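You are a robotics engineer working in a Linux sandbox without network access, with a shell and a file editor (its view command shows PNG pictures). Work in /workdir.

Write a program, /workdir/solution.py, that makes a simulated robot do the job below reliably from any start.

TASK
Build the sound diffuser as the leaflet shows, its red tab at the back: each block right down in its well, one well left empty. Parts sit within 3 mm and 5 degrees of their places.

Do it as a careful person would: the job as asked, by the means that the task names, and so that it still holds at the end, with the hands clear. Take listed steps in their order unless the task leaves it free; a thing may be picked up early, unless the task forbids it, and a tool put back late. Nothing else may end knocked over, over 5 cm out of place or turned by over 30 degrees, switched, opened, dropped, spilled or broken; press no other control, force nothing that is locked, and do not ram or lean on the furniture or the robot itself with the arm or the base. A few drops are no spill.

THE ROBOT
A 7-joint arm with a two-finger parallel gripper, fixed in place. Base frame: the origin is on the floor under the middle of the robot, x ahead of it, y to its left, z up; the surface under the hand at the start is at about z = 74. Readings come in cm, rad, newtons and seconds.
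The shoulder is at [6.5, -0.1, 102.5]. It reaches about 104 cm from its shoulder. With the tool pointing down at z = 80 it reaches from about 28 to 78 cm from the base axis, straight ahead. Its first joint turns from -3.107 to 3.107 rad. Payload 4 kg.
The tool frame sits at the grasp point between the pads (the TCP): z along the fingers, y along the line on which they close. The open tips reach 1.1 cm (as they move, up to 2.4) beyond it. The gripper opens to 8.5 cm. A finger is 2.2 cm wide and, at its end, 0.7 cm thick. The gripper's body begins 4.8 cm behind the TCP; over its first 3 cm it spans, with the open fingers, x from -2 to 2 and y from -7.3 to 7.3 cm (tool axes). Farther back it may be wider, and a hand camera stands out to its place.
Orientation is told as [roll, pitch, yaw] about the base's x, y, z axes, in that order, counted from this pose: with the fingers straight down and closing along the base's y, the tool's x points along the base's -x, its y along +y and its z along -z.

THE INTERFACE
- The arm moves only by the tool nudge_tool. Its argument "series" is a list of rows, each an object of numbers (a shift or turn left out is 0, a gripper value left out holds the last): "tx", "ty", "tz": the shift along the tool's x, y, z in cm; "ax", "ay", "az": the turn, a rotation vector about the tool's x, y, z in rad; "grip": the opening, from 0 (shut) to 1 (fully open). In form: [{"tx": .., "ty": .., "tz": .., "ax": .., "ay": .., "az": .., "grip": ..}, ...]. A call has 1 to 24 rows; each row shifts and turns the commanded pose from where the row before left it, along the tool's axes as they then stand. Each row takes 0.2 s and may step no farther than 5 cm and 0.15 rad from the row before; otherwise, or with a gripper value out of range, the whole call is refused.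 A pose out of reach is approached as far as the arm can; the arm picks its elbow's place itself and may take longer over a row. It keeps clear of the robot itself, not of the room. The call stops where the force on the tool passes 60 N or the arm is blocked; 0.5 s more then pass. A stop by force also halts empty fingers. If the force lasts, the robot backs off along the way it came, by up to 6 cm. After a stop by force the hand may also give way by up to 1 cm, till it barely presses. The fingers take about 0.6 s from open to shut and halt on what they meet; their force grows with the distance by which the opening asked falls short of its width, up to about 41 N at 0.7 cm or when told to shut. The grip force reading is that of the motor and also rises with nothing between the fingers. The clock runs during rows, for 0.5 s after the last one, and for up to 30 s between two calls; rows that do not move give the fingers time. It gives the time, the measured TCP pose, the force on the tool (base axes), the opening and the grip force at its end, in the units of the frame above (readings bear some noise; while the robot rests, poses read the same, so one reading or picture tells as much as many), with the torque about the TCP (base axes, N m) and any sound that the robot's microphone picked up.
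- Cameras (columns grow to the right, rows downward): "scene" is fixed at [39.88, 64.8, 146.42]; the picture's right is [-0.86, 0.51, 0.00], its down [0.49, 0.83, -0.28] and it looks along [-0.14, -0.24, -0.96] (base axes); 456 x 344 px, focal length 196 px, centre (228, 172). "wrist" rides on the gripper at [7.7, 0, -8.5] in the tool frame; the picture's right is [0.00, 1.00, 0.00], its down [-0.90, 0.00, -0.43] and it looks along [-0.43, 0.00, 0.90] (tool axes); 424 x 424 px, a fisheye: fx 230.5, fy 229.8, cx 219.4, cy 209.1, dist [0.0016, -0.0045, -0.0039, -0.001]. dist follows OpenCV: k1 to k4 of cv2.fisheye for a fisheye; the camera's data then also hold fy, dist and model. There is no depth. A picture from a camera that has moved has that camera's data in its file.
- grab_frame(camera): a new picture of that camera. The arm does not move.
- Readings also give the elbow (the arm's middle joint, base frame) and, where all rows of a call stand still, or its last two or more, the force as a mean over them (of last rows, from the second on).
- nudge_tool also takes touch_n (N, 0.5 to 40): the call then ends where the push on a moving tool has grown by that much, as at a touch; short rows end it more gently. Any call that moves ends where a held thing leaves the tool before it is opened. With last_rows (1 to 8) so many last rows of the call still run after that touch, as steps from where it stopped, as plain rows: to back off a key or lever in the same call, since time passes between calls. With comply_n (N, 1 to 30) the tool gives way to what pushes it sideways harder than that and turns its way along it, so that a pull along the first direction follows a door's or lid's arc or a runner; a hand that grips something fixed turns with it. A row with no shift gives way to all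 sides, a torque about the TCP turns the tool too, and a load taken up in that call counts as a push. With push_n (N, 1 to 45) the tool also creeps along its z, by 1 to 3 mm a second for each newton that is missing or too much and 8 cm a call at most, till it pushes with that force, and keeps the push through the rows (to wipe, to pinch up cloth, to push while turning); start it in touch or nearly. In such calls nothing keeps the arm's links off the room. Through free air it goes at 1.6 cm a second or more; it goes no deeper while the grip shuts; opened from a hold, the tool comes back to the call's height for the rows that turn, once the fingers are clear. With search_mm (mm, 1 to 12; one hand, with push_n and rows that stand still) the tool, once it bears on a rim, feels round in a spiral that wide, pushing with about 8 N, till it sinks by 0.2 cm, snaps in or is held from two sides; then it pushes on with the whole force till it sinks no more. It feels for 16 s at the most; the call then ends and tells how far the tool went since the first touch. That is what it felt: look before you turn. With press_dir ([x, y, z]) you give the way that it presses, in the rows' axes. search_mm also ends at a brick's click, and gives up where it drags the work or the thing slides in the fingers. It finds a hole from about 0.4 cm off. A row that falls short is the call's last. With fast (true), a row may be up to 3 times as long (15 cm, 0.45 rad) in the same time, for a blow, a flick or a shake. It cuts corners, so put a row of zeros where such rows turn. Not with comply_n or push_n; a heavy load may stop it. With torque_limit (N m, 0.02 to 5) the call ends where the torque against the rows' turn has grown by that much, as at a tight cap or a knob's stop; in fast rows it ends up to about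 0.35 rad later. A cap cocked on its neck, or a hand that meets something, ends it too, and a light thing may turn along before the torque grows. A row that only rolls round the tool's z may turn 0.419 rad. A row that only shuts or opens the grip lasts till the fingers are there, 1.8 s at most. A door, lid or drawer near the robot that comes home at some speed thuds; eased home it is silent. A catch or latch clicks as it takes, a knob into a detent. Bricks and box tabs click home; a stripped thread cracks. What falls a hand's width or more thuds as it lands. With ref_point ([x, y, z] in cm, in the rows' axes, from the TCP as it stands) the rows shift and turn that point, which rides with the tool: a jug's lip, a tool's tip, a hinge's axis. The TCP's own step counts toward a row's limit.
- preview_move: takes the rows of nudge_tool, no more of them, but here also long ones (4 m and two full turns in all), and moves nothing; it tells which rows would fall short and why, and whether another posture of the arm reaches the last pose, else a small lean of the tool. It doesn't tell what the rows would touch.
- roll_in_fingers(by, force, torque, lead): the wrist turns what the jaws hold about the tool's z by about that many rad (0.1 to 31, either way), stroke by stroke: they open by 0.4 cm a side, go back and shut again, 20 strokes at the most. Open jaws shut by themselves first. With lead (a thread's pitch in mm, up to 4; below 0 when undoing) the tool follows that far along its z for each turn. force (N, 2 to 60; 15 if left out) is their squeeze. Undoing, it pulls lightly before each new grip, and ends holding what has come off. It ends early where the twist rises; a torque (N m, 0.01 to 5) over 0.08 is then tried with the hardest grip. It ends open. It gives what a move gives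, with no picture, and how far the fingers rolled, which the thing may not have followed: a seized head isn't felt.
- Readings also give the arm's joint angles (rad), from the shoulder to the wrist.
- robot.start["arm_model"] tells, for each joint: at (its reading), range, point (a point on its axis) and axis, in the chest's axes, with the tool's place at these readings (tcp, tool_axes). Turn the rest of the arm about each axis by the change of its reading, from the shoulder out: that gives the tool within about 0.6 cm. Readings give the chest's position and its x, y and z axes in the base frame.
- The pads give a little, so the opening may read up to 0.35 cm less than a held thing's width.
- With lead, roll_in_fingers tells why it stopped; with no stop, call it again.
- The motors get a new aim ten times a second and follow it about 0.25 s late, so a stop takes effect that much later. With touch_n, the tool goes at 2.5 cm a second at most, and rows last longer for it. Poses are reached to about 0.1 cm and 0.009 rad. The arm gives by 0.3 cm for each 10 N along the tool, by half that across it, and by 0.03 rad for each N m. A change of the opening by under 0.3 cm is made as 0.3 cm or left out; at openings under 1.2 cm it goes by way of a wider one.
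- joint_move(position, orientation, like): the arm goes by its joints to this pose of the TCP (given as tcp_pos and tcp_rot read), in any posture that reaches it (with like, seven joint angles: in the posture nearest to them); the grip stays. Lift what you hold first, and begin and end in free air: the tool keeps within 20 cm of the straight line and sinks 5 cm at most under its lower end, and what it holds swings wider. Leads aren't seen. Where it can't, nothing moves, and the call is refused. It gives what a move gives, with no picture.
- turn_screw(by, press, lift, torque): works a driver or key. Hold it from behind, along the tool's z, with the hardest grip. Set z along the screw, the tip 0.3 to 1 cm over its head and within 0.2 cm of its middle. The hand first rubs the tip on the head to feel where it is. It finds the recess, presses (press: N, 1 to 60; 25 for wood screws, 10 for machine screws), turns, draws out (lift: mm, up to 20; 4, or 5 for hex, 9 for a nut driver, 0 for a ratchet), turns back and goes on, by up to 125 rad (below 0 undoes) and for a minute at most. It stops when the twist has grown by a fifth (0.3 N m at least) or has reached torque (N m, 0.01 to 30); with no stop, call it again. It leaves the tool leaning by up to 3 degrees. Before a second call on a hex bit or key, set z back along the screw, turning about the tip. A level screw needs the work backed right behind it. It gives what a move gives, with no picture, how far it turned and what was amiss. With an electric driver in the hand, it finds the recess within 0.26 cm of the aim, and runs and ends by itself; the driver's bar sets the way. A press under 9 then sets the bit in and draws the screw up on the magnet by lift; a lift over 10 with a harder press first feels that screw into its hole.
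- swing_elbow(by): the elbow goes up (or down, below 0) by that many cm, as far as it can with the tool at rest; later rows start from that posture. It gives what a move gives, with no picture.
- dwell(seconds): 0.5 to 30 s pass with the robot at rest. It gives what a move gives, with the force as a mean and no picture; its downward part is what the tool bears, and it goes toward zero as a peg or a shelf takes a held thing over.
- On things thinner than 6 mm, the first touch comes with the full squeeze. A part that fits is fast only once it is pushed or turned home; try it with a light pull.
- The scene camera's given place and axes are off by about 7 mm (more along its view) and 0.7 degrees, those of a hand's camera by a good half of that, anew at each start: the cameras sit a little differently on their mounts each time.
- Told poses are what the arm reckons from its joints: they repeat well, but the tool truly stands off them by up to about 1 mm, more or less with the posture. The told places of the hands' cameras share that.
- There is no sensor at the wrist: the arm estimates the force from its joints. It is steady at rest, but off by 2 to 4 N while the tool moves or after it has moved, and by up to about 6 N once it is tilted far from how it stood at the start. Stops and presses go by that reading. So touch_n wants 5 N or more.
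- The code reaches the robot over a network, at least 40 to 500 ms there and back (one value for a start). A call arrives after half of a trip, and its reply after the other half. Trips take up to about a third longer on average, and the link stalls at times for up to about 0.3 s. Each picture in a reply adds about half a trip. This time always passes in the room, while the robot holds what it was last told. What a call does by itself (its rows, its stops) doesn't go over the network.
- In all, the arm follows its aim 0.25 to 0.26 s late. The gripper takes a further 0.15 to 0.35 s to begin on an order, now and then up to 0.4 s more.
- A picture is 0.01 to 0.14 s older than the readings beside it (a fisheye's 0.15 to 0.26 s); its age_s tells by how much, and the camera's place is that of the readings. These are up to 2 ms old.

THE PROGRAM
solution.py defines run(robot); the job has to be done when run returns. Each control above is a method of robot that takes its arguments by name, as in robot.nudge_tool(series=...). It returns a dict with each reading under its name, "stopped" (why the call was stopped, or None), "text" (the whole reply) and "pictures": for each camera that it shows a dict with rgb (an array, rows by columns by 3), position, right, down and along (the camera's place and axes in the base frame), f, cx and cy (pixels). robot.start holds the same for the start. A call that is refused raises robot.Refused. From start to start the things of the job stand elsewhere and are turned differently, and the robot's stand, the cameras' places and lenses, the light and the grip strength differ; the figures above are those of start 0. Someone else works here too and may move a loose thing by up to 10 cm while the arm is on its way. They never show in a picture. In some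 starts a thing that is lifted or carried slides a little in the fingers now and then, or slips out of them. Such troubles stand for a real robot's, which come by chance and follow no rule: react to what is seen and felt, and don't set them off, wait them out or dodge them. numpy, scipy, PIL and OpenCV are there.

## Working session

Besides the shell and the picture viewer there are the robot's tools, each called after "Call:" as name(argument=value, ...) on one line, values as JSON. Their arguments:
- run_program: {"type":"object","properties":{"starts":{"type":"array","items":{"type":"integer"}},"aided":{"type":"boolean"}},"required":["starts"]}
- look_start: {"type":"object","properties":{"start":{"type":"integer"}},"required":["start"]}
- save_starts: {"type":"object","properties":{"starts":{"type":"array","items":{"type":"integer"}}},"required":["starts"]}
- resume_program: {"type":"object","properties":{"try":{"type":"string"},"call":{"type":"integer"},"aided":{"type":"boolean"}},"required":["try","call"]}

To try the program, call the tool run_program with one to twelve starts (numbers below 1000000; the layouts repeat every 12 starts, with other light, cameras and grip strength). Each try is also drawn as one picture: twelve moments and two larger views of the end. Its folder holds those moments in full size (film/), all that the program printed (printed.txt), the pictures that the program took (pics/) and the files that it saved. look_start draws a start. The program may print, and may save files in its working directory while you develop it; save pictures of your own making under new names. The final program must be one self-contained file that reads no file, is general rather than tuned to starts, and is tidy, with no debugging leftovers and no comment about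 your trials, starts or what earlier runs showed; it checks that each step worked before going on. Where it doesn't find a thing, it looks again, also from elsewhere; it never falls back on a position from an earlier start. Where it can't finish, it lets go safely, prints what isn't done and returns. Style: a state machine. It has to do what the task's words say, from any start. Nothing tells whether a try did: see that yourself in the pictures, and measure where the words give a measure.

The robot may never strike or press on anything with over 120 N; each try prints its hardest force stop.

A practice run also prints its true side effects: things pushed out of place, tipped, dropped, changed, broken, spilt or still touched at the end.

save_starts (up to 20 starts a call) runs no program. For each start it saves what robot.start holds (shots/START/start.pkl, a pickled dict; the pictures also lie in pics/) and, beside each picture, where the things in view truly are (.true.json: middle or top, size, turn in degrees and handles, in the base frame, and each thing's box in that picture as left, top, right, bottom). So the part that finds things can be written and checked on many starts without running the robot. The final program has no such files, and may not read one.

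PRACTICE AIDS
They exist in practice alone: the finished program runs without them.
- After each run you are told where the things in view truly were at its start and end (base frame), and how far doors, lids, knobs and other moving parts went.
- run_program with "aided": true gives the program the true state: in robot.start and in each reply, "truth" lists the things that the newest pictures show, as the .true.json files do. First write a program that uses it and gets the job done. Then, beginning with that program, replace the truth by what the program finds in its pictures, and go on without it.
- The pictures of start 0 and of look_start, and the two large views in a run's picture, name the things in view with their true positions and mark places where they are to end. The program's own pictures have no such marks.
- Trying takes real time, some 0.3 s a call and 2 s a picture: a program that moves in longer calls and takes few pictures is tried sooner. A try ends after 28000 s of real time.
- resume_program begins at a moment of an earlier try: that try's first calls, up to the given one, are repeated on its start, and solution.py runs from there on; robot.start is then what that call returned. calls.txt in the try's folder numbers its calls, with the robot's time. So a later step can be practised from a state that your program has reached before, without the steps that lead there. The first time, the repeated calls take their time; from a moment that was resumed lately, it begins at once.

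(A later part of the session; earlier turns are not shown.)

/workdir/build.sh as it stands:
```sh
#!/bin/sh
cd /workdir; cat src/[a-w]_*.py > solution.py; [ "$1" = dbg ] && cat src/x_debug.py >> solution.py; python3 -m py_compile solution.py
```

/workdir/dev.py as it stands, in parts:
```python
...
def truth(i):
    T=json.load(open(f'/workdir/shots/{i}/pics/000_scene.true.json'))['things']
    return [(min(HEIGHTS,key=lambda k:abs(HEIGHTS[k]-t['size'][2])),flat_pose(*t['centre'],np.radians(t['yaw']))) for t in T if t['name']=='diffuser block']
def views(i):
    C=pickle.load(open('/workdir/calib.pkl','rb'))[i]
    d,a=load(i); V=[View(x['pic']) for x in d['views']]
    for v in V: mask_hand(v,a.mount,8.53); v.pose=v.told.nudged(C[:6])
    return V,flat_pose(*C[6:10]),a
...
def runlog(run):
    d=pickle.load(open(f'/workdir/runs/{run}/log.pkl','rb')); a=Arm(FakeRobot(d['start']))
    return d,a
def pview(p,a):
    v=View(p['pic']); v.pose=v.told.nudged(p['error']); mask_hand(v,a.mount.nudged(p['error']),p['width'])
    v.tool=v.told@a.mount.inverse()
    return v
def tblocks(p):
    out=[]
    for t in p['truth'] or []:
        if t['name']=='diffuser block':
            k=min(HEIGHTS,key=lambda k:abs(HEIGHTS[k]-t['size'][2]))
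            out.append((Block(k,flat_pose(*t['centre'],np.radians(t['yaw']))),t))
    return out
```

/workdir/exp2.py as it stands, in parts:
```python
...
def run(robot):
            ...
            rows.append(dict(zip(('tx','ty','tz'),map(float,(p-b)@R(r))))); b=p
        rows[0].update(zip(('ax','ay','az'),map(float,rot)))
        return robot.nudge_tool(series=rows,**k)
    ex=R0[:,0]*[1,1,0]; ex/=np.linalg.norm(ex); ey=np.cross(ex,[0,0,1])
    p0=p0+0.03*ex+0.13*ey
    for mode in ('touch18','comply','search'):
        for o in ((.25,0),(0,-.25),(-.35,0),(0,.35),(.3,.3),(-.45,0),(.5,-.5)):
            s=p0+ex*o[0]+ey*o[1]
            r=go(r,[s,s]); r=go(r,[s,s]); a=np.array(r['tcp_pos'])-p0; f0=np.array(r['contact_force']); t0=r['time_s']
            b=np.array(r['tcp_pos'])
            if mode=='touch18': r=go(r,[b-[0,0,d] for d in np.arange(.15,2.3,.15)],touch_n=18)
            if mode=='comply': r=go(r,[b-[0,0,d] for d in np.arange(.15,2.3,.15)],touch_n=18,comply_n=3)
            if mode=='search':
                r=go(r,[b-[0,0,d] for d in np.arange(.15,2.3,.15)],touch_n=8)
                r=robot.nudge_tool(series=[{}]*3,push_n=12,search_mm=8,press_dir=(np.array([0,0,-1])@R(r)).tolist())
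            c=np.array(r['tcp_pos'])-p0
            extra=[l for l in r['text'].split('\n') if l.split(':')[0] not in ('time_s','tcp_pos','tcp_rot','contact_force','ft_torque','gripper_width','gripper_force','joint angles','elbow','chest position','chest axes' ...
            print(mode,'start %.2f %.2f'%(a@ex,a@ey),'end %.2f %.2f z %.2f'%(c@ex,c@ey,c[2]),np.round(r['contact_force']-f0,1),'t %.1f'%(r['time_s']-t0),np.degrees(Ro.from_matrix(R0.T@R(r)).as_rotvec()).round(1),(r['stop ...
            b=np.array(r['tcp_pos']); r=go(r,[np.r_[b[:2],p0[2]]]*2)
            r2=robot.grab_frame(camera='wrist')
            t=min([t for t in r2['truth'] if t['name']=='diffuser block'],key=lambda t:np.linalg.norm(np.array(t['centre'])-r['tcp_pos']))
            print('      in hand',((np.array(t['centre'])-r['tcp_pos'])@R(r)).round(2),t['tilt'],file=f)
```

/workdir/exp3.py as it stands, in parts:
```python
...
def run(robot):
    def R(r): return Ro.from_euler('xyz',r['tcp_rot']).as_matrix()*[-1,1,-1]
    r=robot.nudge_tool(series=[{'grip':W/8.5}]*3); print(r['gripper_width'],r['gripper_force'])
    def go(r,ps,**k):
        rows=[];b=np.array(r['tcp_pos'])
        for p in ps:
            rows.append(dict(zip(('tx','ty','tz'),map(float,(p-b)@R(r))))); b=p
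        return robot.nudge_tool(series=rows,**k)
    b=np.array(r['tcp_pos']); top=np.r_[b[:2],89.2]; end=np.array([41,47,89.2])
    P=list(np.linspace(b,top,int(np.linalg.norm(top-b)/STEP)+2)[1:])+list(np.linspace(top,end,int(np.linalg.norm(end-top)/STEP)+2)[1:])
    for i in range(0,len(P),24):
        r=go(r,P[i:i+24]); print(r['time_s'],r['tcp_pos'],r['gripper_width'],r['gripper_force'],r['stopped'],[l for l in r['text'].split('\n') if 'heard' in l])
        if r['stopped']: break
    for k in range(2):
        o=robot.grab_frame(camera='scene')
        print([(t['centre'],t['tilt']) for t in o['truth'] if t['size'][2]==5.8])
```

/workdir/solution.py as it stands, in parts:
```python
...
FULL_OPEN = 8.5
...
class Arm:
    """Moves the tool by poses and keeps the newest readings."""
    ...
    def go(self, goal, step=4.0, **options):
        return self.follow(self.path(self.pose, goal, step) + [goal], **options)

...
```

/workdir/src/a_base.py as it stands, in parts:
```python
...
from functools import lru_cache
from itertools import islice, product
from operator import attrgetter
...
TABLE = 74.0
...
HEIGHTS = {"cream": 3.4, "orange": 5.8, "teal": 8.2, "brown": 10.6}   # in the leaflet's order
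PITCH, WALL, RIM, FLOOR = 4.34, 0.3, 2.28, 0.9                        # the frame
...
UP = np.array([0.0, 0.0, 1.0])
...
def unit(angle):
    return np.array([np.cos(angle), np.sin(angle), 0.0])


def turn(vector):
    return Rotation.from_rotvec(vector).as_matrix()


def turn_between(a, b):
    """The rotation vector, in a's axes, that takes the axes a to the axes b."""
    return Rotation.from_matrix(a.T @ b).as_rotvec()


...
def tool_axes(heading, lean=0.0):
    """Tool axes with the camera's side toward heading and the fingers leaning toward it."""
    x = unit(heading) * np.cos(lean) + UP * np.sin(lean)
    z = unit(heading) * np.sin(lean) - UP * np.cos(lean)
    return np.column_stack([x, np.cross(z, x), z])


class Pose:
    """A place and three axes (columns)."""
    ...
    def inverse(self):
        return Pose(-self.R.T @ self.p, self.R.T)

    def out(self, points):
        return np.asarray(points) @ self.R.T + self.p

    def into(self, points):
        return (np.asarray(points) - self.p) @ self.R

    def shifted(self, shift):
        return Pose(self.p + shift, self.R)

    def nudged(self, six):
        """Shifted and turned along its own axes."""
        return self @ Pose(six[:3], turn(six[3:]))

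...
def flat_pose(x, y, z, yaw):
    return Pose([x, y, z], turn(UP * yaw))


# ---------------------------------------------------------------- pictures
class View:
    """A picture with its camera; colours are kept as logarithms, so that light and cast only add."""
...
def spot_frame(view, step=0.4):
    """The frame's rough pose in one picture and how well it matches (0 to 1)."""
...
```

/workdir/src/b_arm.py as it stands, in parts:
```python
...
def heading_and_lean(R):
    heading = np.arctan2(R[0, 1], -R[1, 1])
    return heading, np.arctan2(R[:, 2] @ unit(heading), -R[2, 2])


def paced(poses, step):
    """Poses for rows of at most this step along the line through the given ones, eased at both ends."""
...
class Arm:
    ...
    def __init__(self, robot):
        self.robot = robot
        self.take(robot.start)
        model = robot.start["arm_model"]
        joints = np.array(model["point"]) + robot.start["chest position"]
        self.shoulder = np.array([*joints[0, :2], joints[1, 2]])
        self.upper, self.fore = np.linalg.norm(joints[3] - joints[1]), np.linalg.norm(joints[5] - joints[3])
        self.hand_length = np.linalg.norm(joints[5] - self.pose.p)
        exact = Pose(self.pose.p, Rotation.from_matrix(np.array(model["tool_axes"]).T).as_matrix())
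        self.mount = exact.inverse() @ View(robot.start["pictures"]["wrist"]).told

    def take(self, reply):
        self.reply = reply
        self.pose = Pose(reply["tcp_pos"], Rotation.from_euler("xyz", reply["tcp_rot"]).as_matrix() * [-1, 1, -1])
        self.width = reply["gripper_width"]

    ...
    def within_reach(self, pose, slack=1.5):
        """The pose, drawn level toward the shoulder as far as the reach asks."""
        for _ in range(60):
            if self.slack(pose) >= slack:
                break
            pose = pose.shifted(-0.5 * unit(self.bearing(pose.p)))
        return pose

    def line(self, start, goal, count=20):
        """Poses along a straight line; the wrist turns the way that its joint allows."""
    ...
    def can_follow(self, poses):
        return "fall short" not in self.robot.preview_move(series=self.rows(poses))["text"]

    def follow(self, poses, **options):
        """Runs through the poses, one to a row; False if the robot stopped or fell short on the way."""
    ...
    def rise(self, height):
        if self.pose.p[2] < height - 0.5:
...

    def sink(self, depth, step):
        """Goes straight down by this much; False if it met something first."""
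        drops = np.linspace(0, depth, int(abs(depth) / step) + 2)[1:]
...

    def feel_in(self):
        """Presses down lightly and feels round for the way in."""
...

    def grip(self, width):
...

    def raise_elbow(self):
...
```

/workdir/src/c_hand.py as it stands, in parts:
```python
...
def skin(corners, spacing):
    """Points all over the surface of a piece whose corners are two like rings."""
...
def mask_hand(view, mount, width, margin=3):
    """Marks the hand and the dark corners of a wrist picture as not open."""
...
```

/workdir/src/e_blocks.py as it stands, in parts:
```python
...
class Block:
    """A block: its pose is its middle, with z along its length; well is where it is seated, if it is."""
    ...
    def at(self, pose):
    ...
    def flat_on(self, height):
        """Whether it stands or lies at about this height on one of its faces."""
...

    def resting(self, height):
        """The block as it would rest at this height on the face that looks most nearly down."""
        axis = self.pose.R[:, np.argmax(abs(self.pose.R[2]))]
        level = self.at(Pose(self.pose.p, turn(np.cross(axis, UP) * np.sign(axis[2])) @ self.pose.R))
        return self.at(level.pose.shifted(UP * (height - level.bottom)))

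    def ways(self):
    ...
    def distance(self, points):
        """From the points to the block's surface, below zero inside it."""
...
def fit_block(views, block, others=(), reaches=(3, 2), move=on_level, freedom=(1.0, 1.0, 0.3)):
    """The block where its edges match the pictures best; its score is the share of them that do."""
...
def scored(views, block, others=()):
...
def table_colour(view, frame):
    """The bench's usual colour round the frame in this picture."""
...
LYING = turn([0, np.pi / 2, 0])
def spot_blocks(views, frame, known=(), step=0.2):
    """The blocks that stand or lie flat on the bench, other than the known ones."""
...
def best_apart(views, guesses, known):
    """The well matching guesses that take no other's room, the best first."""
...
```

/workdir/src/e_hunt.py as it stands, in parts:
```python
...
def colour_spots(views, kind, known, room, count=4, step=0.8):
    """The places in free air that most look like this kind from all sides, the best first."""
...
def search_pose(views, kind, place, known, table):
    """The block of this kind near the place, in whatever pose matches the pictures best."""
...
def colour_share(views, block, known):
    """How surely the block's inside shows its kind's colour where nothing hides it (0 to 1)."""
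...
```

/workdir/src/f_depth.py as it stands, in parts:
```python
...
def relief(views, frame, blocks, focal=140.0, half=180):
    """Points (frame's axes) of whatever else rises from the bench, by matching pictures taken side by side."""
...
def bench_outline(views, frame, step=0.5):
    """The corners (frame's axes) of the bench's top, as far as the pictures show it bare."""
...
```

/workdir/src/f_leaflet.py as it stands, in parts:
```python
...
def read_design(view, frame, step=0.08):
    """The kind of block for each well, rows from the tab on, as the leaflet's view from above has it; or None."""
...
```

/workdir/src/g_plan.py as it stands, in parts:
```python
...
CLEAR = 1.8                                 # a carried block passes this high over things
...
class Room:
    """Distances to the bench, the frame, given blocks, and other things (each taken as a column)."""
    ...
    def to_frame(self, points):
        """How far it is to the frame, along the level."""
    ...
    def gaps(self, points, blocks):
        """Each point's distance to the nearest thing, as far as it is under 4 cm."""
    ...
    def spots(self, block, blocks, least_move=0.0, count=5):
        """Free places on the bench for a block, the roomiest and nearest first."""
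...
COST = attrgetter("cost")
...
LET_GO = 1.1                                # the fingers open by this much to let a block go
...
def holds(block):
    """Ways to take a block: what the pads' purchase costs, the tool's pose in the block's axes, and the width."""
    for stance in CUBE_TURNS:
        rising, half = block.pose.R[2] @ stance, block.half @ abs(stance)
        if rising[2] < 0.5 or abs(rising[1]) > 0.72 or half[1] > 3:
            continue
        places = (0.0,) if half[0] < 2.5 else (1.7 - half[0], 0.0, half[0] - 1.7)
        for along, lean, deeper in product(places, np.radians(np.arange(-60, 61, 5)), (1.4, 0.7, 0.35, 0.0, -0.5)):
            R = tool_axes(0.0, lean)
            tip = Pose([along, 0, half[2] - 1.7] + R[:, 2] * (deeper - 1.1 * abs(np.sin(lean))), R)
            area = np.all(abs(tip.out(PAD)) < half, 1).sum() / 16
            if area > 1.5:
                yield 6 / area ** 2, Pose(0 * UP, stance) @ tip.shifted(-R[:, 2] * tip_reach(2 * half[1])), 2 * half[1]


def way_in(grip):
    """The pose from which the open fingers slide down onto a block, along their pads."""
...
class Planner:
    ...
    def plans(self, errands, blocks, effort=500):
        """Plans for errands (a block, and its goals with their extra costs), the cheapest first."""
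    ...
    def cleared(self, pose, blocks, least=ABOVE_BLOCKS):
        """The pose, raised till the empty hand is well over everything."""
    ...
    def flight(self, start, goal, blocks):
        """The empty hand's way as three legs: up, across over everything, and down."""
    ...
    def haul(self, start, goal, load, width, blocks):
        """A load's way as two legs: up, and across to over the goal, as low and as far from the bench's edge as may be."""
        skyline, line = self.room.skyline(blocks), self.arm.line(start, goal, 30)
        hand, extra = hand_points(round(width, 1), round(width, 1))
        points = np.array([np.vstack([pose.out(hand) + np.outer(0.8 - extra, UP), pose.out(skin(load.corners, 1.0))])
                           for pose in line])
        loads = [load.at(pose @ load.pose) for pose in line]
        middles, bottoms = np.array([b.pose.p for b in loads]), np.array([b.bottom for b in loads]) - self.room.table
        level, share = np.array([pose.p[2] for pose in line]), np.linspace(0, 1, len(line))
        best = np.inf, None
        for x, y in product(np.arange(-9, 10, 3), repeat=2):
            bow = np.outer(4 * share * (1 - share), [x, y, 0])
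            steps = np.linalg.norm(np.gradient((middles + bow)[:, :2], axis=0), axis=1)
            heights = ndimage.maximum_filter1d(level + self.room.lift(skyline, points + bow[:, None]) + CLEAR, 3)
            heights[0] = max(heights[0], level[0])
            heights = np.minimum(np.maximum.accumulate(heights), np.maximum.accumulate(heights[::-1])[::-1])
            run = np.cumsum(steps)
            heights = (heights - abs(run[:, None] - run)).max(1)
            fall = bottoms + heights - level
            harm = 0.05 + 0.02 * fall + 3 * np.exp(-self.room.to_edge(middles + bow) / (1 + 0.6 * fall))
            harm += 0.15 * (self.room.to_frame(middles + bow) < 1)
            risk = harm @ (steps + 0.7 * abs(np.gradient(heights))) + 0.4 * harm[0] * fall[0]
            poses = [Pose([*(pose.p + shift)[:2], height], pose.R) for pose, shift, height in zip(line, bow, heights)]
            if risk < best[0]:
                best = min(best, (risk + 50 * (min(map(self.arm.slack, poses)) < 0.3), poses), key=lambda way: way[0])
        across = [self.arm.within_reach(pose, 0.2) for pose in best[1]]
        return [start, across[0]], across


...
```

View /workdir/v/a.png

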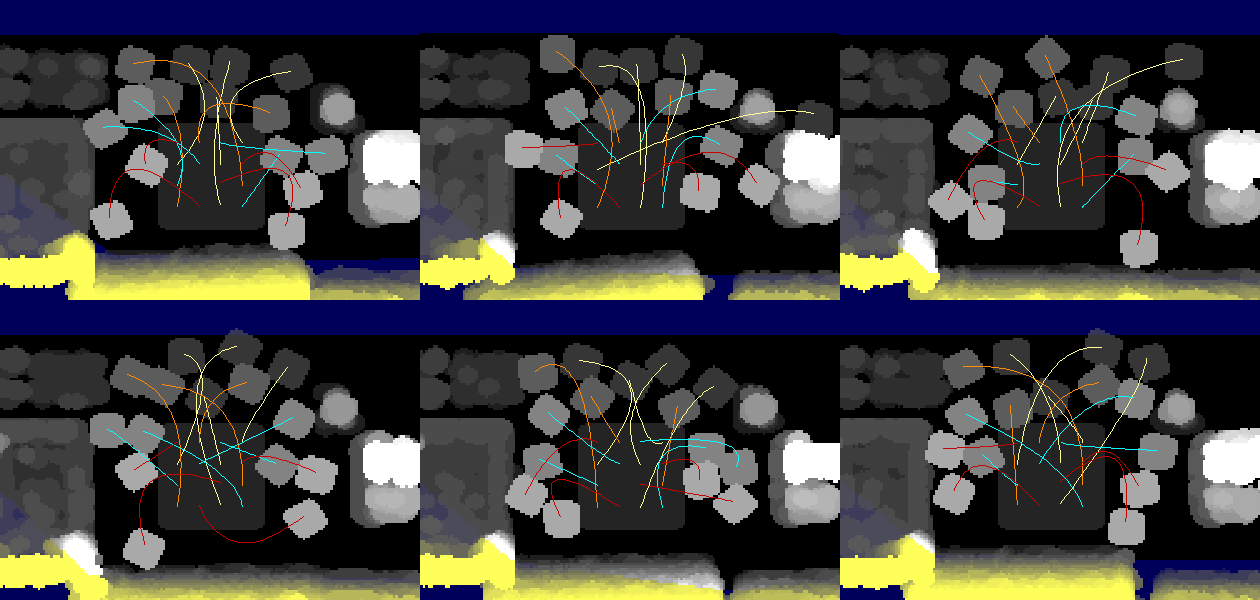

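```bash
cd /workdir && sed -i 's|yield 6 / area \*\* 2|yield 20 / area ** 2|; s|harm = 0.05 + 0.02 \* fall|harm = 0.1 + 0.02 * fall|' src/g_plan.py && cat > src/h_job.py <<'E'


# ---------------------------------------------------------------- the job
SURVEY_HEIGHT = TABLE + 33                  # of the TCP, over everything on the bench
SEATED = 0.3                                # a block this near its well's floor is down
LIMITS = {"choose": 70, "take_stock": 20, "carry": 70, "align": 200, "check": 4}    # how often a state may come up


class Stuck(Exception):
    """The job can't go on; the text says why."""


class Job:
    """The state machine: each state is a method that returns the next one."""

    def __init__(self, robot):
        self.robot, self.arm = robot, Arm(robot)
        self.error = np.zeros(6)            # the wrist camera's error on its mount
        self.frame = self.room = self.planner = None
        self.views = []                     # the newest pictures of the whole bench
        self.goals = []                     # the blocks as the leaflet has them seated
        self.blocks = []                    # the blocks that are known, less the held one
        self.guesses = []                   # blocks that may have fallen, to be looked at closely
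        self.lost_at = {}                   # for each kind, where one that is missing was last known
        self.calm = False                   # whether the last stock-taking found everything as it was
        self.failed = []                    # the grips that didn't work
        self.plan = self.held = None        # the held block's pose is in the tool's axes
        self.seat = self.over = None        # the tool's poses with the held block set down, and above that
        self.tries = self.detours = 0

    # ---- looking
    def look(self):
        view = View(self.robot.grab_frame(camera="wrist")["pictures"]["wrist"])
        self.arm.pose = view.told @ self.arm.mount.inverse()
        view.pose = view.told.nudged(self.error)
        mask_hand(view, self.arm.mount.nudged(self.error), self.arm.width)
        view.table = table_colour(view, self.frame) if self.frame else None
        return view

    def camera_over(self, x, y, z, lean=0.38):
        """The tool's pose that puts the wrist camera at this place in the frame's axes."""
        axes = tool_axes(self.frame.heading, lean)
        return self.arm.within_reach(Pose(self.frame.out([x, y, z]) - axes @ self.arm.mount.p, axes))

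    def look_from(self, pose):
        if self.planner:
            self.fly(self.arm.within_reach(self.planner.cleared(pose, self.blocks)))
        else:
            self.arm.go(self.arm.within_reach(pose))
        return self.look()

    def survey(self):
        self.arm.rise(SURVEY_HEIGHT)
        self.arm.grip(FULL_OPEN)
        self.arm.raise_elbow()
        side = np.sign(self.frame.into(self.arm.pose.p)[1]) or 1
        poses = [self.camera_over(x, side * way * y, 44) for x, way in ((-10, 1), (1, -1)) for y in (22, 11, 0, -11, -22)]
        self.views = []
        for pose in poses:
            self.arm.go(pose)
            self.views.append(self.look())

    def look_round(self, place):
        x, y, z = self.frame.into(place)
        return [self.look_from(self.camera_over(x + dx, y + dy, z + 23))
                for dx, dy in ((-9, -8), (-9, 8), (-2, 0), (4, 8), (4, -8))]

    def lookouts(self):
        """Pictures that may show the frame: the scene as it is, then both cameras' with the hand here and there."""
        yield View(self.robot.start["pictures"]["scene"])
        first = self.arm.bearing(self.arm.pose.p)
        for bearing in first + np.array([-0.6, -1.2, -1.8, 0.0, 0.6]):
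            place = np.r_[self.arm.shoulder[:2], SURVEY_HEIGHT + 10] + 48 * unit(bearing)
            self.arm.go(Pose(place, tool_axes(bearing, 0.4)))
            yield View(self.robot.grab_frame(camera="scene")["pictures"]["scene"])
            yield self.look()

    # ---- what is known
    def others(self, block):
        return [other for other in self.blocks if other is not block]

    def open_goals(self):
        filled = {block.well for block in self.blocks}
        return [goal for goal in self.goals if goal.well not in filled]

    def missing(self):
        return list((Counter(goal.kind for goal in self.goals) - Counter(block.kind for block in self.blocks)).elements())

    def enter(self, block):
        """Notes a block, as seated if it is down in a well that is meant for it."""
        for goal in self.open_goals():
            if goal.kind == block.kind and block.upright and np.linalg.norm(goal.pose.p - block.pose.p) < 0.5:
                block = goal
        self.blocks.append(block)

    def has_moved(self, view, block):
        """Whether the picture clearly shows that the block isn't where it was."""
        if scored([view], block, self.others(block)).shown < 20 or block.score > 0.55:
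            return False
        found = fit_block([view], block, self.others(block), (4, 2))
        return found.score < 0.4 or np.linalg.norm(found.pose.p - block.pose.p) > 0.7

    def is_stray(self, block):
        """Whether an unseated block is on the frame or leans on something."""
        return not block.well and not block.flat_on(self.room.table)

    def holding(self):
        return self.held is not None and abs(self.arm.width - self.plan.width) < 0.3

    def above_seat(self):
        return self.arm.pose.p[2] - self.seat.p[2]

    # ---- moving
    def fly(self, goal):
        legs = self.planner.flight(self.arm.pose, goal, self.blocks)
        return self.arm.follow([pose for leg in legs for pose in paced(leg, 4.0)] + [goal])

    def let_go(self):
        """Lowers what is held till it bears on something, opens the fingers and draws them back."""
        if self.holding():
            self.arm.sink(self.held.at(self.arm.pose @ self.held.pose).bottom - self.room.table + 1.0, 0.3)
            self.arm.grip(self.plan.width + LET_GO)
        self.held = None
        self.arm.rise(SURVEY_HEIGHT)

    # ---- planning
    def bench_goals(self, block, least_move=0.0, lying=False):
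        """Free places on the bench for the block, with their extra costs."""
        others, goals = self.others(block), []
        for rank, spot in enumerate(self.room.spots(block, others, least_move)):
            for heading in self.arm.bearing(spot) + np.arange(4 if lying else 2) * np.pi / 4:
                goal = block.at(Pose(spot, turn(UP * heading) @ (LYING if lying else np.eye(3))))
                if self.room.gaps(skin(goal.resting(self.room.table + 1.5).corners, 1.0), others).min() > 0.8:
                    goals.append((4.0 + 0.4 * rank, goal.resting(self.room.table)))
        return goals

    def lying_goals(self, block):
        """Places to lay the block where there is room to stand it up afterwards."""
        upright, others = self.bench_goals(block), self.others(block)
        return list(islice(((extra, goal) for extra, goal in self.bench_goals(block, 3.0, lying=True)
                            if any(self.planner.plans([(goal, upright)], others, effort=20))), 4))

    def errands(self, kind):
        """Lists of errands, the most pressing first: strays off the frame, then this kind's blocks into their wells."""
        wells = lambda block: [(0.0, goal) for goal in self.open_goals() if goal.kind == block.kind == kind]
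        strays = [block for block in self.blocks if self.is_stray(block)]
        due = [block for block in self.blocks if block.kind == kind and not block.well and block not in strays]
        for group in (strays, due):
            yield [(block, wells(block)) for block in group if block.upright and block not in strays]
            yield [(block, wells(block) + self.bench_goals(block, 4.0 * block.upright)) for block in group]
            yield [(block, self.lying_goals(block)) for block in group if not block.upright]
            for seated in (False, True):
                near = [other for other in self.blocks if bool(other.well) == seated and other not in group
                        and any(block.distance(other.pose.p) < (4.5 if seated else 9) for block in group)]
                yield [(other, self.bench_goals(other, 9.0)) for other in near if not seated or group is strays]

    def can_do(self, plan):
        """Whether the grip hasn't failed before and the arm can make the plan's whole course."""
        if any(plan.grip.near(grip, 0.6, 0.2) for grip in self.failed):
            return False
        hover = self.planner.hover(plan.grip, self.blocks)
        lifted, over = (self.arm.within_reach(pose.shifted(UP * 8), 0.4) for pose in (plan.grip, plan.there))
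        across = self.planner.flight(self.arm.pose, hover, self.blocks)[1]
        return self.arm.can_follow([*across[::4], across[-1], hover, plan.grip, *self.arm.line(lifted, over, 8), plan.there])

    # ---- states: getting ready
    def find_frame(self):
        self.arm.rise(SURVEY_HEIGHT)
        for view in self.lookouts():
            self.frame, match = spot_frame(view)
            if match > 0.5 and np.linalg.norm(self.frame.p - self.arm.shoulder) < 90:
                view = self.look_from(self.camera_over(1, 0, 44))
                self.frame, match = spot_frame(view)
                if match > 0.55:
                    self.frame, _, count = fit_frame([view], self.frame, self.error, (6, 3))
                    if count > 30:
                        return self.calibrate
            self.frame = None
        raise Stuck("the frame wasn't found")

    def calibrate(self):
        """Measures the frame and the wrist camera's mount together, then the blocks and what else is on the bench."""
        self.survey()
        self.frame, self.error, _ = fit_frame(self.views, self.frame, self.error, (5, 3), give=0.5)
        self.arm.go(self.arm.within_reach(Pose(self.frame.out([-4, 0, 30]), tool_axes(self.frame.heading, 0.25))))
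        close = [self.look_from(Pose(self.frame.out([x, 0, z]), tool_axes(self.frame.heading + swivel, lean)))
                 for swivel, lean, x, z in ((0, 0.6, -1, 16), (0, 0.0, -1, 16), (1.4, 0.1, -2, 17), (0, 0.3, -1, 14),
                                            (-1.4, 0.1, -2, 17))]
        self.arm.rise(SURVEY_HEIGHT)
        self.frame, self.error, count = fit_frame(self.views + close, self.frame, self.error, (8, 3, 2), give=0.5)
        if count < 25:
            raise Stuck("the frame couldn't be measured")
        self.blocks = [block for block in spot_blocks(self.views, self.frame) if block.upright]
        self.room = Room(self.frame, relief(self.views, self.frame, self.blocks), bench_outline(self.views, self.frame))
        self.planner = Planner(self.arm, self.room)
        return self.read_leaflet

    def read_leaflet(self):
        closer = (self.look_from(self.camera_over(x, y, z, 0.55))
                  for x, z in ((8, 36), (0, 40)) for y in (0, -14, 14, -7, 7))
        readings = []
        for view in chain(self.views, closer):
            design = read_design(view, self.frame)
            if design and design in readings:
                self.goals = [Block(kind, self.frame @ flat_pose((1.5 - row) * PITCH, (1.5 - col) * PITCH,
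                                                                 FLOOR + HEIGHTS[kind] / 2, 0), (row, col))
                              for (row, col), kind in design.items()]
                return self.take_stock if self.missing() else self.choose
            readings.append(design)
        raise Stuck("the leaflet couldn't be read")

    # ---- states: finding the blocks again
    def take_stock(self):
        self.survey()
        before, seated = self.blocks, [block for block in self.blocks if block.well]
        again = [refit(self.views, block, self.others(block), self.room.table) for block in before if not block.well]
        self.blocks = seated + best_apart(self.views, again, seated)
        self.guesses = again
        if self.missing():
            for block in spot_blocks(self.views, self.frame, self.blocks):
                block = refit(self.views, block, self.blocks, self.room.table)
                (self.blocks if block.upright and block.kind in self.missing() else self.guesses).append(block)
        if not self.missing():
            self.blocks = [block for block in self.blocks if not block.well
                           or scored(self.views, block, self.others(block)).score > 0.45 or block.shown < 60]
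        gone = [old for old in before if not any(np.linalg.norm(old.pose.p - new.pose.p) < 0.5 for new in self.blocks)]
        self.lost_at.update({block.kind: block.pose.p for block in gone})
        self.calm = not gone and len(before) == len(self.blocks)
        return self.hunt if self.missing() else self.choose

    def hunt(self):
        """Looks closely, at one likely place after another, for each block that is missing."""
        for kind in self.missing():
            search = lambda views, place: search_pose(views, kind, place, self.blocks, self.room.table)
            worth = lambda views: lambda block: merit(views, block, self.blocks, self.room)
            places = [*colour_spots(self.views, kind, self.blocks, self.room, 6), *filter(np.any, [self.lost_at.get(kind)])]
            guesses = [search(self.views, place) for place in places]
            guesses += [refit(self.views, block, self.blocks, self.room.table)
                        for block in self.guesses + self.open_goals() if block.kind == kind]
            places = [block.pose.p for block in sorted(guesses, key=worth(self.views), reverse=True)]
            visited = []
            for place in [*places[:1], *filter(np.any, [self.lost_at.get(kind)]), *places[1:]]:
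                if len(visited) == 5 or any(np.linalg.norm(place - other) < 5 for other in visited):
                    continue
                visited.append(place)
                close = self.look_round(place)
                near = lambda point: np.linalg.norm(point - place) < 9
                found = [refit(close, block, self.blocks, self.room.table) for block in guesses if near(block.pose.p)]
                found += [search(close, spot) for spot in [place, *filter(near, colour_spots(close, kind, self.blocks, self.room))]]
                best = max(found, key=worth(close))
                if worth(close)(best) > 0.5:
                    self.enter(best)
                    break
        self.arm.rise(SURVEY_HEIGHT)
        return self.choose

    # ---- states: one block's way
    def choose(self):
        loose = {block.kind for block in self.blocks if not block.well}
        for kind in HEIGHTS:
            if kind in loose and any(goal.kind == kind for goal in self.open_goals()):
                for errands in self.errands(kind):
                    self.plan = next(filter(self.can_do, islice(self.planner.plans(errands, self.blocks), 60)), None)
                    if self.plan:
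                        return self.approach
        return self.check

    def approach(self):
        plan, calm, self.calm = self.plan, self.calm, False
        self.arm.grip(plan.opening)
        if not self.fly(self.planner.hover(plan.grip, self.blocks)):
            return self.give_up_grip
        view = self.look()
        found = refit([view], plan.block, self.others(plan.block), self.room.table, (6, 3, 2))
        if found.score < 0.45 and found.shown >= 15 or np.linalg.norm(found.pose.p - plan.block.pose.p) > 1.0:
            return self.give_up_grip if calm else self.take_stock
        if not calm and any(self.has_moved(view, block) for block in self.others(plan.block)):
            return self.take_stock
        if found.score >= 0.45:
            alike = found.pose.near(plan.block.pose, 0.4, 0.2)
            self.plan = plan._replace(grip=found.pose @ plan.block.pose.inverse() @ plan.grip)
            plan.block.pose = found.pose
            if not alike:
                return self.choose
        return self.grasp

    def grasp(self):
        plan = self.plan
        if self.arm.go(way_in(plan.grip), 1.0, touch_n=10):
            self.arm.go(plan.grip, 0.4, touch_n=10)
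        if self.arm.pose.near(plan.grip, 0.45, 0.06):
            self.arm.grip(0.0)
            self.held = plan.block.at(self.arm.pose.inverse() @ plan.block.pose).clamped()
            if self.holding() and self.measure(self.look(), 0.0):
                self.blocks.remove(plan.block)
                self.tries = self.detours = 0
                return self.carry
            self.held = None
            self.arm.grip(plan.opening)
        if self.arm.pose.p[2] < way_in(plan.grip).p[2]:
            self.arm.go(way_in(plan.grip), 0.6)
        return self.give_up_grip

    def give_up_grip(self):
        self.failed.append(self.plan.grip)
        return self.take_stock

    def measure(self, view, slide):
        """Measures the held block in a picture, and from that where the tool has to go; False if it doesn't show."""
        tool, goal = self.arm.pose, self.plan.goal
        found = fit_held(view, tool, self.held.at(tool @ self.held.pose), slide)
        if found.score > 0.4:
            self.held = found.at(tool.inverse() @ found.pose)
        frame = self.frame
        if goal.well and self.room.to_frame(found.pose.p) < 0:
            fitted, _, count = fit_frame([view], frame, self.error, (4, 2), [found, *self.blocks], roam=0.1)
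            frame = fitted if count > 8 and fitted.near(frame, 0.35, 0.03) else frame
        self.seat = frame @ self.frame.inverse() @ goal.pose @ self.held.pose.inverse()
        return found.score > 0.4

    def carry(self):
        legs = self.planner.haul(self.arm.pose, self.seat, self.held, self.plan.width, self.blocks)
        arrived = self.arm.follow([pose for leg in legs for pose in paced(leg, 2.0)])
        self.over = self.arm.pose
        return self.align if arrived else self.put_aside

    def align(self):
        if not self.holding() or not self.measure(self.look(), 2.4) and self.plan.goal.well:
            return self.put_aside
        rim = RIM - FLOOR if self.plan.goal.well else 0.0
        height = max(self.above_seat(), rim + 0.8)
        if not self.arm.go(self.seat.shifted(UP * height), 1.0):
            return self.put_aside
        if height > rim + CLEAR + 1.5:
            return self.align if self.arm.sink(height - rim - CLEAR, 0.3) else self.seat_block
        self.arm.sink(self.above_seat() + 1.0, 0.2)
        return self.seat_block

    def seat_block(self):
        """With the block bearing on something: sees that it is right down, or has it tried again."""
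        well = self.plan.goal.well
        if self.holding() and well and self.above_seat() > SEATED:
            self.arm.feel_in()
        if self.holding() and self.above_seat() > SEATED:
            self.measure(self.look(), 2.4)
        if not self.holding():
            return self.lose
        if self.above_seat() <= (SEATED if well else 1.0):
            return self.release
        self.tries += 1
        self.arm.rise(self.over.p[2])
        return self.align if self.tries < 3 else self.put_aside

    def release(self):
        goal = self.plan.goal
        self.arm.grip(self.plan.width + LET_GO)
        self.blocks.append(goal)
        self.held = None
        self.arm.go(self.arm.within_reach(self.arm.pose.shifted(UP * 4), 0.2), 1.0)
        view = self.look_from(self.camera_over(-9, 0, 38))
        self.arm.raise_elbow()
        return self.take_stock if self.detours or any(self.has_moved(view, block) for block in self.blocks) else self.choose

    def put_aside(self):
        """Sets a block that can't go where it should on a free spot, to be taken afresh."""
        if not self.holding():
            return self.lose
        self.detours += 1
        block = self.held.at(self.arm.pose @ self.held.pose)
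        plan = self.plan._replace(cost=0.0, block=block, grip=self.arm.pose)
        goals = self.bench_goals(block) + self.bench_goals(block, lying=True)
        plan = min(self.planner.places(plan, goals, self.blocks), key=COST, default=None)
        if plan is None or self.detours > 2:
            return self.lose
        self.plan, self.seat, self.tries = plan, plan.there, 0
        return self.carry

    def lose(self):
        """The block has left the hand, or has to: it is looked for below where it was."""
        place = self.arm.pose.out(self.held.pose.p)
        self.lost_at[self.held.kind] = np.r_[place[:2], self.room.table + 3.5]
        self.let_go()
        return self.take_stock

    # ---- states: the end
    def check(self):
        """Looks the whole over; anything amiss goes back into the work."""
        self.survey()
        amiss = [block for block in self.blocks
                 if block.well and scored(self.views, block, self.others(block)).score < 0.45 and block.shown >= 60]
        if amiss or self.open_goals():
            self.failed = []
            return self.take_stock
        return None

    def wind_up(self):
        """Leaves the hand empty and clear, and tells what is left undone."""
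        self.let_go()
        if not self.goals:
            print("Not done: no block is placed.")
        for goal in self.open_goals():
            print(f"Not done: the {goal.kind} block of row {goal.well[0] + 1} from the tab, well {goal.well[1] + 1} from the left.")


def run(robot):
    job = Job(robot)
    state, visits = job.find_frame, Counter()
    try:
        while state:
            visits[state.__name__] += 1
            if visits[state.__name__] > LIMITS.get(state.__name__, 200):
                raise Stuck("too many attempts")
            state = state()
    except (Stuck, robot.Refused) as trouble:
        print("Stopped:", trouble)
    job.wind_up()
E
python3 - <<'E'
p='/workdir/src/a_base.py'; s=open(p).read()
s=s.replace("import islice, product","import chain, islice, product"); open(p,'w').write(s)
p='/workdir/src/e_blocks.py'; s=open(p).read()
s=s.replace('''    def resting(self, height):
        """The block as it would rest at this height on the face that looks most nearly down."""
        axis = self.pose.R[:, np.argmax(abs(self.pose.R[2]))]
        level = self.at(Pose(self.pose.p, turn(np.cross(axis, UP) * np.sign(axis[2])) @ self.pose.R))
        return self.at(level.pose.shifted(UP * (height - level.bottom)))
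''','''    def squared(self, axis):
        """The block turned the least that makes one of its faces square to this axis (0, 1, 2 for x, y, z)."""
        nearest = self.pose.R[:, np.argmax(abs(self.pose.R[axis]))]
        swing = Rotation.align_vectors([np.eye(3)[axis] * np.sign(nearest[axis])], [nearest])[0].as_matrix()
        return self.at(Pose(self.pose.p, swing @ self.pose.R))

    def resting(self, height):
        """The block as it would rest at this height on the face that looks most nearly down."""
        level = self.squared(2)
        return self.at(level.pose.shifted(UP * (height - level.bottom)))

    def clamped(self):
        """The block, given in the tool's axes, as the pads square and centre it."""
        return self.at(Pose(self.pose.p * [1, 0, 1], self.squared(1).pose.R))
''')
open(p,'w').write(s)
E
cat > src/x_debug.py <<'E'


import pickle, time as _t, traceback
_L=open('dbg.txt','w'); _PICS=[]; _J=[None]
_DROP={}   # carry number -> rows before the fingers open (practice only)
np.set_printoptions(suppress=True,precision=2,linewidth=200)
def dbg(*a): print(*a,file=_L,flush=True)
def _bl(b): return None if b is None else (b.kind,b.pose.p,b.pose.R,b.well)
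class _Spy:
    def __init__(s,r): s._r=r; s.start=r.start; s.Refused=r.Refused; s.n=0; s.truth=None; s.t0=_t.time()
    def __getattr__(s,name):
        f=getattr(s._r,name)
        def call(**k):
            s.n+=1
            if s.n>2500 or _t.time()-s.t0>4000: raise RuntimeError('cap')
            o=f(**k); j=_J[0]
            if name=='grab_frame':
                s.truth=o.get('truth')
                _PICS.append(dict(call=s.n,pic=o['pictures'][k['camera']],truth=s.truth,width=j.arm.width,state=j._state,held=_bl(j.held),
                    blocks=[_bl(b) for b in j.blocks],frame=None if j.frame is None else (j.frame.p,j.frame.R),error=j.error,goal=_bl(j.plan and j.plan.goal)))
            elif name=='preview_move':
                if 'short' in o['text']: dbg(f"    #{s.n} preview",o['text'][:170])
            elif 'tcp_pos' in o and (j._state not in('calibrate','take_stock','hunt','check','find_frame','read_leaflet') or o['stopped']):
                extra=[l[:140] for l in o['text'].split('\n') if l.split(':')[0] not in ('time_s','tcp_pos','tcp_rot','contact_force','ft_torque','gripper_width','gripper_force','joint angles','elbow','chest position','chest axes',"joints allow a turn about the tool's z of",'mean force') and not l.startswith('stopped')]
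                dbg(f"    #{s.n} {name[:5]} n={len(k.get('series',[]))} t={o['time_s']} p={o['tcp_pos']} F={o['contact_force']} w={o['gripper_width']}",str(o['stopped'] or '').replace('the force on the tool changed by as much as was asked','TOUCH').split(';')[0][:90],*extra)
            return o
        return call
def _near_truth(p):
    T=[t for t in _J[0].robot.truth or [] if t['name']=='diffuser block']
    if not T: return ''
    t=min(T,key=lambda t:np.linalg.norm(np.array(t['centre'])-p))
    return f"truth-est {np.array(t['centre'])-p} tilt {t['tilt']}"
def _tilt(b): return round(float(np.degrees(np.arccos(min(1,abs(b.pose.R[2,2]))))),1)
def _d(b): return f"{b.kind} {_J[0].frame.into(b.pose.p)} tilt {_tilt(b)} s {b.score:.2f}/{b.shown}"
_rf=refit
def refit(views,block,*a,**k):
    o=_rf(views,block,*a,**k)
    if len(views)==1: dbg(f"   refit#{_J[0].robot.n} {_d(o)} moved {o.pose.p-block.pose.p}",_near_truth(o.pose.p))
    return o
_fh=fit_held
def fit_held(view,tool,block,slide):
    o=_fh(view,tool,block,slide); dbg(f"   held#{_J[0].robot.n} s {o.score:.2f}/{o.shown} moved {(o.pose.p-block.pose.p)@tool.R} {np.degrees(turn_between(block.pose.R,o.pose.R)).round(1)} tilt {_tilt(o)}",_near_truth(o.pose.p)); return o
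_ff=fit_frame
def fit_frame(view,frame,*a,**k):
    o=_ff(view,frame,*a,**k); dbg(f"   frame {o[0].p-frame.p} {np.degrees(o[0].heading-frame.heading):.2f} n={o[2]:.0f}"); return o
_me=merit
def merit(views,block,known,room):
    o=_me(views,block,known,room); dbg(f"     merit[{len(views)}] {o:.2f} {_d(block)} col {colour_share(views,block,known):.2f}",_near_truth(block.pose.p)) if o>.3 else 0; return o
_hm=Job.has_moved
def _h(s,view,b):
    o=_hm(s,view,b)
    if o: dbg('   ALARM',_d(b),b.well,_near_truth(b.pose.p))
    return o
Job.has_moved=_h
_init=Job.__init__
def _i(s,r): _init(s,r); _J[0]=s; s._state=''; s._carries=0
Job.__init__=_i
def _wrap(name):
    f=getattr(Job,name)
    def g(s):
        s._state=name; dbg(f"{name} #{s.robot.n} cpu {_t.process_time():.0f} real {_t.time()-s.robot.t0:.0f}")
        if name=='carry':
            s._carries+=1
            if s._carries in _DROP:
                legs=s.planner.haul(s.arm.pose,s.seat,s.held,s.plan.width,s.blocks); P=[p for leg in legs for p in paced(leg,2.0)]
                k=max(3,int(len(P)*_DROP[s._carries])); s.arm.follow(P[:k]); a=np.random.default_rng(s._carries+int(s.arm.pose.p[0]*100)).normal(0,.25,3)
                s.arm.go(s.arm.pose.shifted(UP*1.5).nudged(np.r_[0,0,0,a])); s.arm.grip(6.0); dbg('   TEST DROP'); return s.put_aside
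        o=f(s)
        if name=='choose' and s.plan: p=s.plan; dbg('   plan %.1f'%p.cost,_d(p.block),'->',p.goal.well or _d(p.goal),'leans',np.degrees([heading_and_lean(q.R)[1] for q in(p.grip,p.there)]).round(),'swivel',np.round([s.arm.swivel(q) for q in(p.grip,p.there)],1),'open %.1f'%p.opening)
        if name=='calibrate': dbg('   ',(s.error*100).round(1),s.frame.p); pickle.dump((s.room.heights,s.room.inland),open('room.pkl','wb'))
        if name in('calibrate','take_stock','hunt','check'): dbg('   ',' '.join(f"{b.kind[0]}{'*' if b.well else '' if b.upright else '~'}{b.score:.2f}" for b in s.blocks),'missing',s.missing(),'calm',s.calm)
        if name=='seat_block': dbg('    above seat',s.arm.pose.p-s.seat.p)
        return o
    g.__name__=name
    setattr(Job,name,g)
for _n in 'find_frame calibrate read_leaflet take_stock hunt choose approach grasp give_up_grip carry align seat_block release put_aside lose check wind_up'.split(): _wrap(_n)
_run=run
def run(robot):
    try: _run(_Spy(robot))
    except Exception: dbg(traceback.format_exc()); raise
    finally: pickle.dump(dict(start=robot.start,pics=_PICS),open('log.pkl','wb'))
E
./build.sh dbg && cat > t23.py <<'E'
from dev import *
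np.set_printoptions(suppress=True,precision=2,linewidth=200)
for run in sys.argv[1:]:
    d,a=runlog(run); E=[];held=None
    for p in d['pics']:
        if p['state'] not in('grasp','align') or p['held'] is None or abs(p['width']-3.8)>.3: continue
        v=pview(p,a); first=p['state']=='grasp'
        if first: held=Block(p['held'][0],Pose(*p['held'][1:])).clamped()
        prior=held.at(v.tool@held.pose)
        f=fit_held(v,v.tool,prior,0 if first else 2.4)
        b,t=min(tblocks(p),key=lambda bt:np.linalg.norm(bt[0].pose.p-f.pose.p))
        e=(b.pose.p-f.pose.p-[0,0,.07])@v.tool.R; e0=(b.pose.p-prior.pose.p-[0,0,.07])@v.tool.R
        tilt=np.degrees(np.arccos(min(1,abs(f.pose.R[2,2]))))
        E.append([*e,tilt-t['tilt'],f.score])
        if abs(e).max()>.22 or f.score<.6 or abs(tilt-t['tilt'])>2 or abs(e0).max()>.3: print('  ',p['call'],p['state'],f.kind,'prior',e0,'err',e,'tilt %.1f'%tilt,t['tilt'],'s %.2f'%f.score)
        if f.score>.4: held=f.at(v.tool.inverse()@f.pose)
    E=np.array(E); print(run,len(E),np.median(E,0),np.median(abs(E-np.median(E,0)),0)*1.5)
E
python3 t23.py 008_start0 008_start1 008_start4 008_start5 008_start6
```

```text
   116 align cream prior [ 0.09 -0.01 -0.05] err [-0.16  0.03  0.24] tilt 1.4 1 s 0.81
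   119 align cream prior [-0.26  0.03  0.28] err [-0.22 -0.03  0.17] tilt 0.6 1 s 0.56
   262 align brown prior [-0.02 -0.07 -0.13] err [-0.16 -0.11 -0.06] tilt 2.0 0 s 0.84
008_start0 54 [ 0.04 -0.05 -0.03  0.48  0.89] [0.06 0.03 0.05 0.36 0.09]
   43 align cream prior [ 0.01 -0.06  0.04] err [ 0.16 -0.08 -0.27] tilt 0.7 0 s 0.88
   45 align cream prior [ 0.12 -0.02 -0.25] err [ 0.14 -0.05 -0.29] tilt 0.4 0 s 0.96
   78 align cream prior [ 0.15 -0.04 -0.25] err [ 0.15 -0.02 -0.25] tilt 0.0 0 s 0.85
   171 align teal prior [ 0.01 -0.03 -0.08] err [ 0.13 -0.02 -0.1 ] tilt 2.2 0 s 0.85
   205 align teal prior [ 0.05  0.05 -0.06] err [ 0.09  0.06 -0.81] tilt 0.3 0 s 0.74
   255 align brown prior [ 0.04 -0.07 -0.2 ] err [-0.22  0.03 -0.12] tilt 3.2 0 s 0.76
   270 align brown prior [ 0.   -0.05 -0.11] err [ 0.13 -0.09 -0.23] tilt 0.2 0 s 0.76
   272 align brown prior [ 0.16  0.01 -0.26] err [-0.08  0.01 -0.2 ] tilt 2.2 0 s 0.73
008_start1 56 [ 0.09 -0.03 -0.14  0.41  0.9 ] [0.05 0.04 0.05 0.37 0.07]
   55 grasp cream prior [ 0.03 -0.    0.15] err [0.02 0.   0.01] tilt 2.4 0 s 0.90
   74 align cream prior [0.13 0.04 0.37] err [0.13 0.06 0.07] tilt 1.1 1 s 0.91
   109 align orange prior [ 0.12  0.02 -0.07] err [-0.07  0.03  0.33] tilt 0.8 0 s 0.81
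   112 align orange prior [-0.08  0.03  0.33] err [0.06 0.04 0.02] tilt 0.4 0 s 0.75
   178 align teal prior [ 0.17  0.04 -1.48] err [-0.22  0.01 -0.95] tilt 8.4 20 s 0.58
   180 align teal prior [-0.85 -0.02 -2.06] err [-1.1   0.   -1.34] tilt 6.5 41 s 0.40
   196 align teal prior [-0.02  0.04  0.64] err [-0.05  0.03  0.17] tilt 0.1 1 s 0.80
   209 align teal prior [ 0.01 -0.01  0.72] err [ 0.07  0.   -0.04] tilt 2.1 1 s 0.93
   246 align brown prior [ 0.11  0.05 -0.03] err [-0.01  0.09 -0.06] tilt 2.3 0 s 0.78
   263 align brown prior [ 0.14  0.05 -0.1 ] err [ 0.27  0.1  -0.35] tilt 1.6 0 s 0.74
   265 align brown prior [ 0.24  0.05 -0.38] err [ 0.13  0.06 -0.36] tilt 2.8 1 s 0.74
   275 grasp brown prior [ 0.18 -0.04  0.17] err [ 0.19 -0.04 -0.07] tilt 0.2 0 s 0.56
   280 align brown prior [ 0.26  0.   -0.1 ] err [0.2  0.   0.06] tilt 0.4 0 s 0.58
   282 align brown prior [0.16 0.08 0.11] err [0.16 0.08 0.11] tilt 0.8 1 s 0.60
008_start4 60 [0.07 0.03 0.01 0.49 0.87] [0.08 0.05 0.08 0.51 0.1 ]
   38 grasp cream prior [0.11 0.09 0.14] err [ 0.22 -0.19  0.1 ] tilt 0.3 0 s 0.96
   40 align cream prior [ 0.15 -0.15  0.14] err [-0.03 -0.09  0.51] tilt 0.2 0 s 0.90
   43 align cream prior [ 0.01 -0.19  0.48] err [ 0.2  -0.25  0.1 ] tilt 0.7 0 s 0.91
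   57 align cream prior [0.17 0.09 0.14] err [ 0.14 -0.05  0.22] tilt 0.0 0 s 0.77
   62 align cream prior [ 0.21 -0.19  0.05] err [ 0.2  -0.31  0.06] tilt 0.3 0 s 0.90
   71 grasp cream prior [0.03 0.03 0.17] err [ 0.13 -0.28  0.11] tilt 0.5 0 s 0.91
   73 align cream prior [ 0.17 -0.27  0.1 ] err [ 0.17 -0.27  0.12] tilt 0.4 0 s 0.97
   76 align cream prior [ 0.21 -0.24  0.08] err [ 0.22 -0.26  0.07] tilt 0.2 0 s 0.97
   78 align cream prior [ 0.13 -0.26  0.07] err [ 0.12 -0.25  0.09] tilt 0.6 0 s 0.92
   91 align cream prior [ 0.17 -0.05  0.1 ] err [ 0.17 -0.25  0.1 ] tilt 0.9 0 s 0.82
   94 align cream prior [ 0.09 -0.19  0.18] err [ 0.12 -0.27  0.17] tilt 0.9 0 s 0.86
   96 align cream prior [ 0.15 -0.36  0.15] err [ 0.12 -0.34  0.17] tilt 1.4 1 s 0.85
   108 align orange prior [ 0.15 -0.27  0.09] err [ 0.19 -0.27  0.05] tilt 1.5 1 s 0.84
   111 align orange prior [ 0.25 -0.19  0.08] err [ 0.25 -0.21  0.08] tilt 2.1 2 s 0.87
   113 align orange prior [ 0.24 -0.22  0.09] err [ 0.25 -0.22  0.08] tilt 2.5 2 s 0.83
   123 grasp orange prior [ 0.08 -0.    0.15] err [ 0.18 -0.25  0.15] tilt 0.9 2 s 0.83
   151 grasp orange prior [0.09 0.   0.08] err [ 0.17 -0.22  0.08] tilt 1.2 2 s 0.95
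   153 align orange prior [ 0.18 -0.27  0.09] err [ 0.21 -0.3   0.07] tilt 1.7 2 s 0.82
   156 align orange prior [ 0.21 -0.23  0.11] err [ 0.22 -0.24  0.08] tilt 2.6 2 s 0.80
   158 align orange prior [ 0.18 -0.28  0.11] err [ 0.16 -0.27  0.12] tilt 2.9 2 s 0.90
   168 grasp teal prior [ 0.06 -0.07  0.05] err [ 0.18 -0.25  0.05] tilt 2.1 2 s 0.95
   173 align teal prior [ 0.2  -0.24  0.09] err [ 0.2  -0.23  0.1 ] tilt 2.4 2 s 0.87
   189 align teal prior [ 0.19 -0.25  0.08] err [ 0.22 -0.24  0.05] tilt 1.2 2 s 0.86
   229 align teal prior [ 0.17 -0.21  0.1 ] err [ 0.19 -0.23  0.07] tilt 1.8 2 s 0.94
   232 align teal prior [ 0.16 -0.31  0.13] err [ 0.18 -0.29  0.11] tilt 2.3 1 s 0.89
   244 grasp teal prior [ 0.03 -0.04  0.04] err [ 0.12 -0.24  0.08] tilt 1.6 2 s 0.93
   247 align teal prior [ 0.02 -0.22  0.37] err [ 0.08 -0.29  0.12] tilt 0.8 1 s 0.99
   250 align teal prior [ 0.15 -0.3   0.09] err [ 0.16 -0.29  0.1 ] tilt 0.7 0 s 0.86
   252 align teal prior [ 0.08 -0.27  0.1 ] err [ 0.07 -0.28  0.12] tilt 0.6 0 s 0.89
   263 align brown prior [ 0.15 -0.24  0.15] err [ 0.15 -0.24  0.16] tilt 1.8 2 s 0.90
   268 align brown prior [ 0.28 -0.23  0.18] err [ 0.32 -0.23  0.2 ] tilt 3.2 2 s 0.70
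   278 grasp brown prior [ 0.01 -0.07  0.15] err [ 0.15 -0.26  0.08] tilt 1.6 1 s 0.97
   280 align brown prior [ 0.24 -0.23  0.06] err [ 0.2  -0.22  0.17] tilt 1.9 2 s 0.91
   283 align brown prior [ 0.19 -0.25  0.15] err [ 0.23 -0.25  0.05] tilt 1.4 1 s 0.82
   285 align brown prior [ 0.22 -0.26  0.13] err [ 0.18 -0.23  0.06] tilt 2.1 1 s 0.77
   295 grasp brown prior [ 0.02 -0.15  0.06] err [ 0.17 -0.26  0.04] tilt 2.1 2 s 0.97
   309 grasp brown prior [-0.03 -0.03  0.19] err [-0.06 -0.03  0.33] tilt 0.1 1 s 0.64
   311 align brown prior [-0.08 -0.03  0.3 ] err [-0.1  -0.03  0.37] tilt 0.2 1 s 0.50
   314 align brown prior [-0.03  0.01  0.32] err [ 0.22  0.01 -0.  ] tilt 0.7 1 s 0.55
008_start5 56 [ 0.17 -0.23  0.1   0.3   0.89] [0.05 0.05 0.05 0.57 0.09]
   67 grasp cream prior [-0.03 -0.1   0.11] err [ 0.08 -0.09 -0.01] tilt 2.1 0 s 0.95
   191 align teal prior [ 0.02 -0.08  0.11] err [-0.08 -0.1   0.08] tilt 3.2 0 s 0.81
   203 align teal prior [-0.13 -0.06  0.49] err [-0.03 -0.04 -0.02] tilt 1.0 0 s 0.94
   220 align teal prior [ 0.01 -0.07  0.34] err [ 0.04 -0.04  0.07] tilt 0.2 0 s 0.96
   237 align brown prior [-0.17 -0.11  0.8 ] err [-0.1  -0.07  0.03] tilt 0.7 0 s 0.94
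   259 align brown prior [-0.17 -0.09  0.01] err [-0.28 -0.06  0.03] tilt 2.0 0 s 0.86
   285 grasp brown prior [-0.12 -0.09  0.09] err [-0.27 -0.09  0.26] tilt 0.4 0 s 0.60
   287 align brown prior [-0.28 -0.13  0.22] err [-0.2  -0.13  0.3 ] tilt 0.3 1 s 0.56
   290 align brown prior [-0.15 -0.15  0.32] err [ 0.09 -0.15 -0.06] tilt 0.1 0 s 0.51
   292 align brown prior [ 0.07 -0.09 -0.05] err [ 0.63 -0.03 -1.02] tilt 19.0 0 s 0.56
008_start6 57 [-0.03 -0.07  0.01  0.49  0.87] [0.07 0.03 0.04 0.46 0.11]
```

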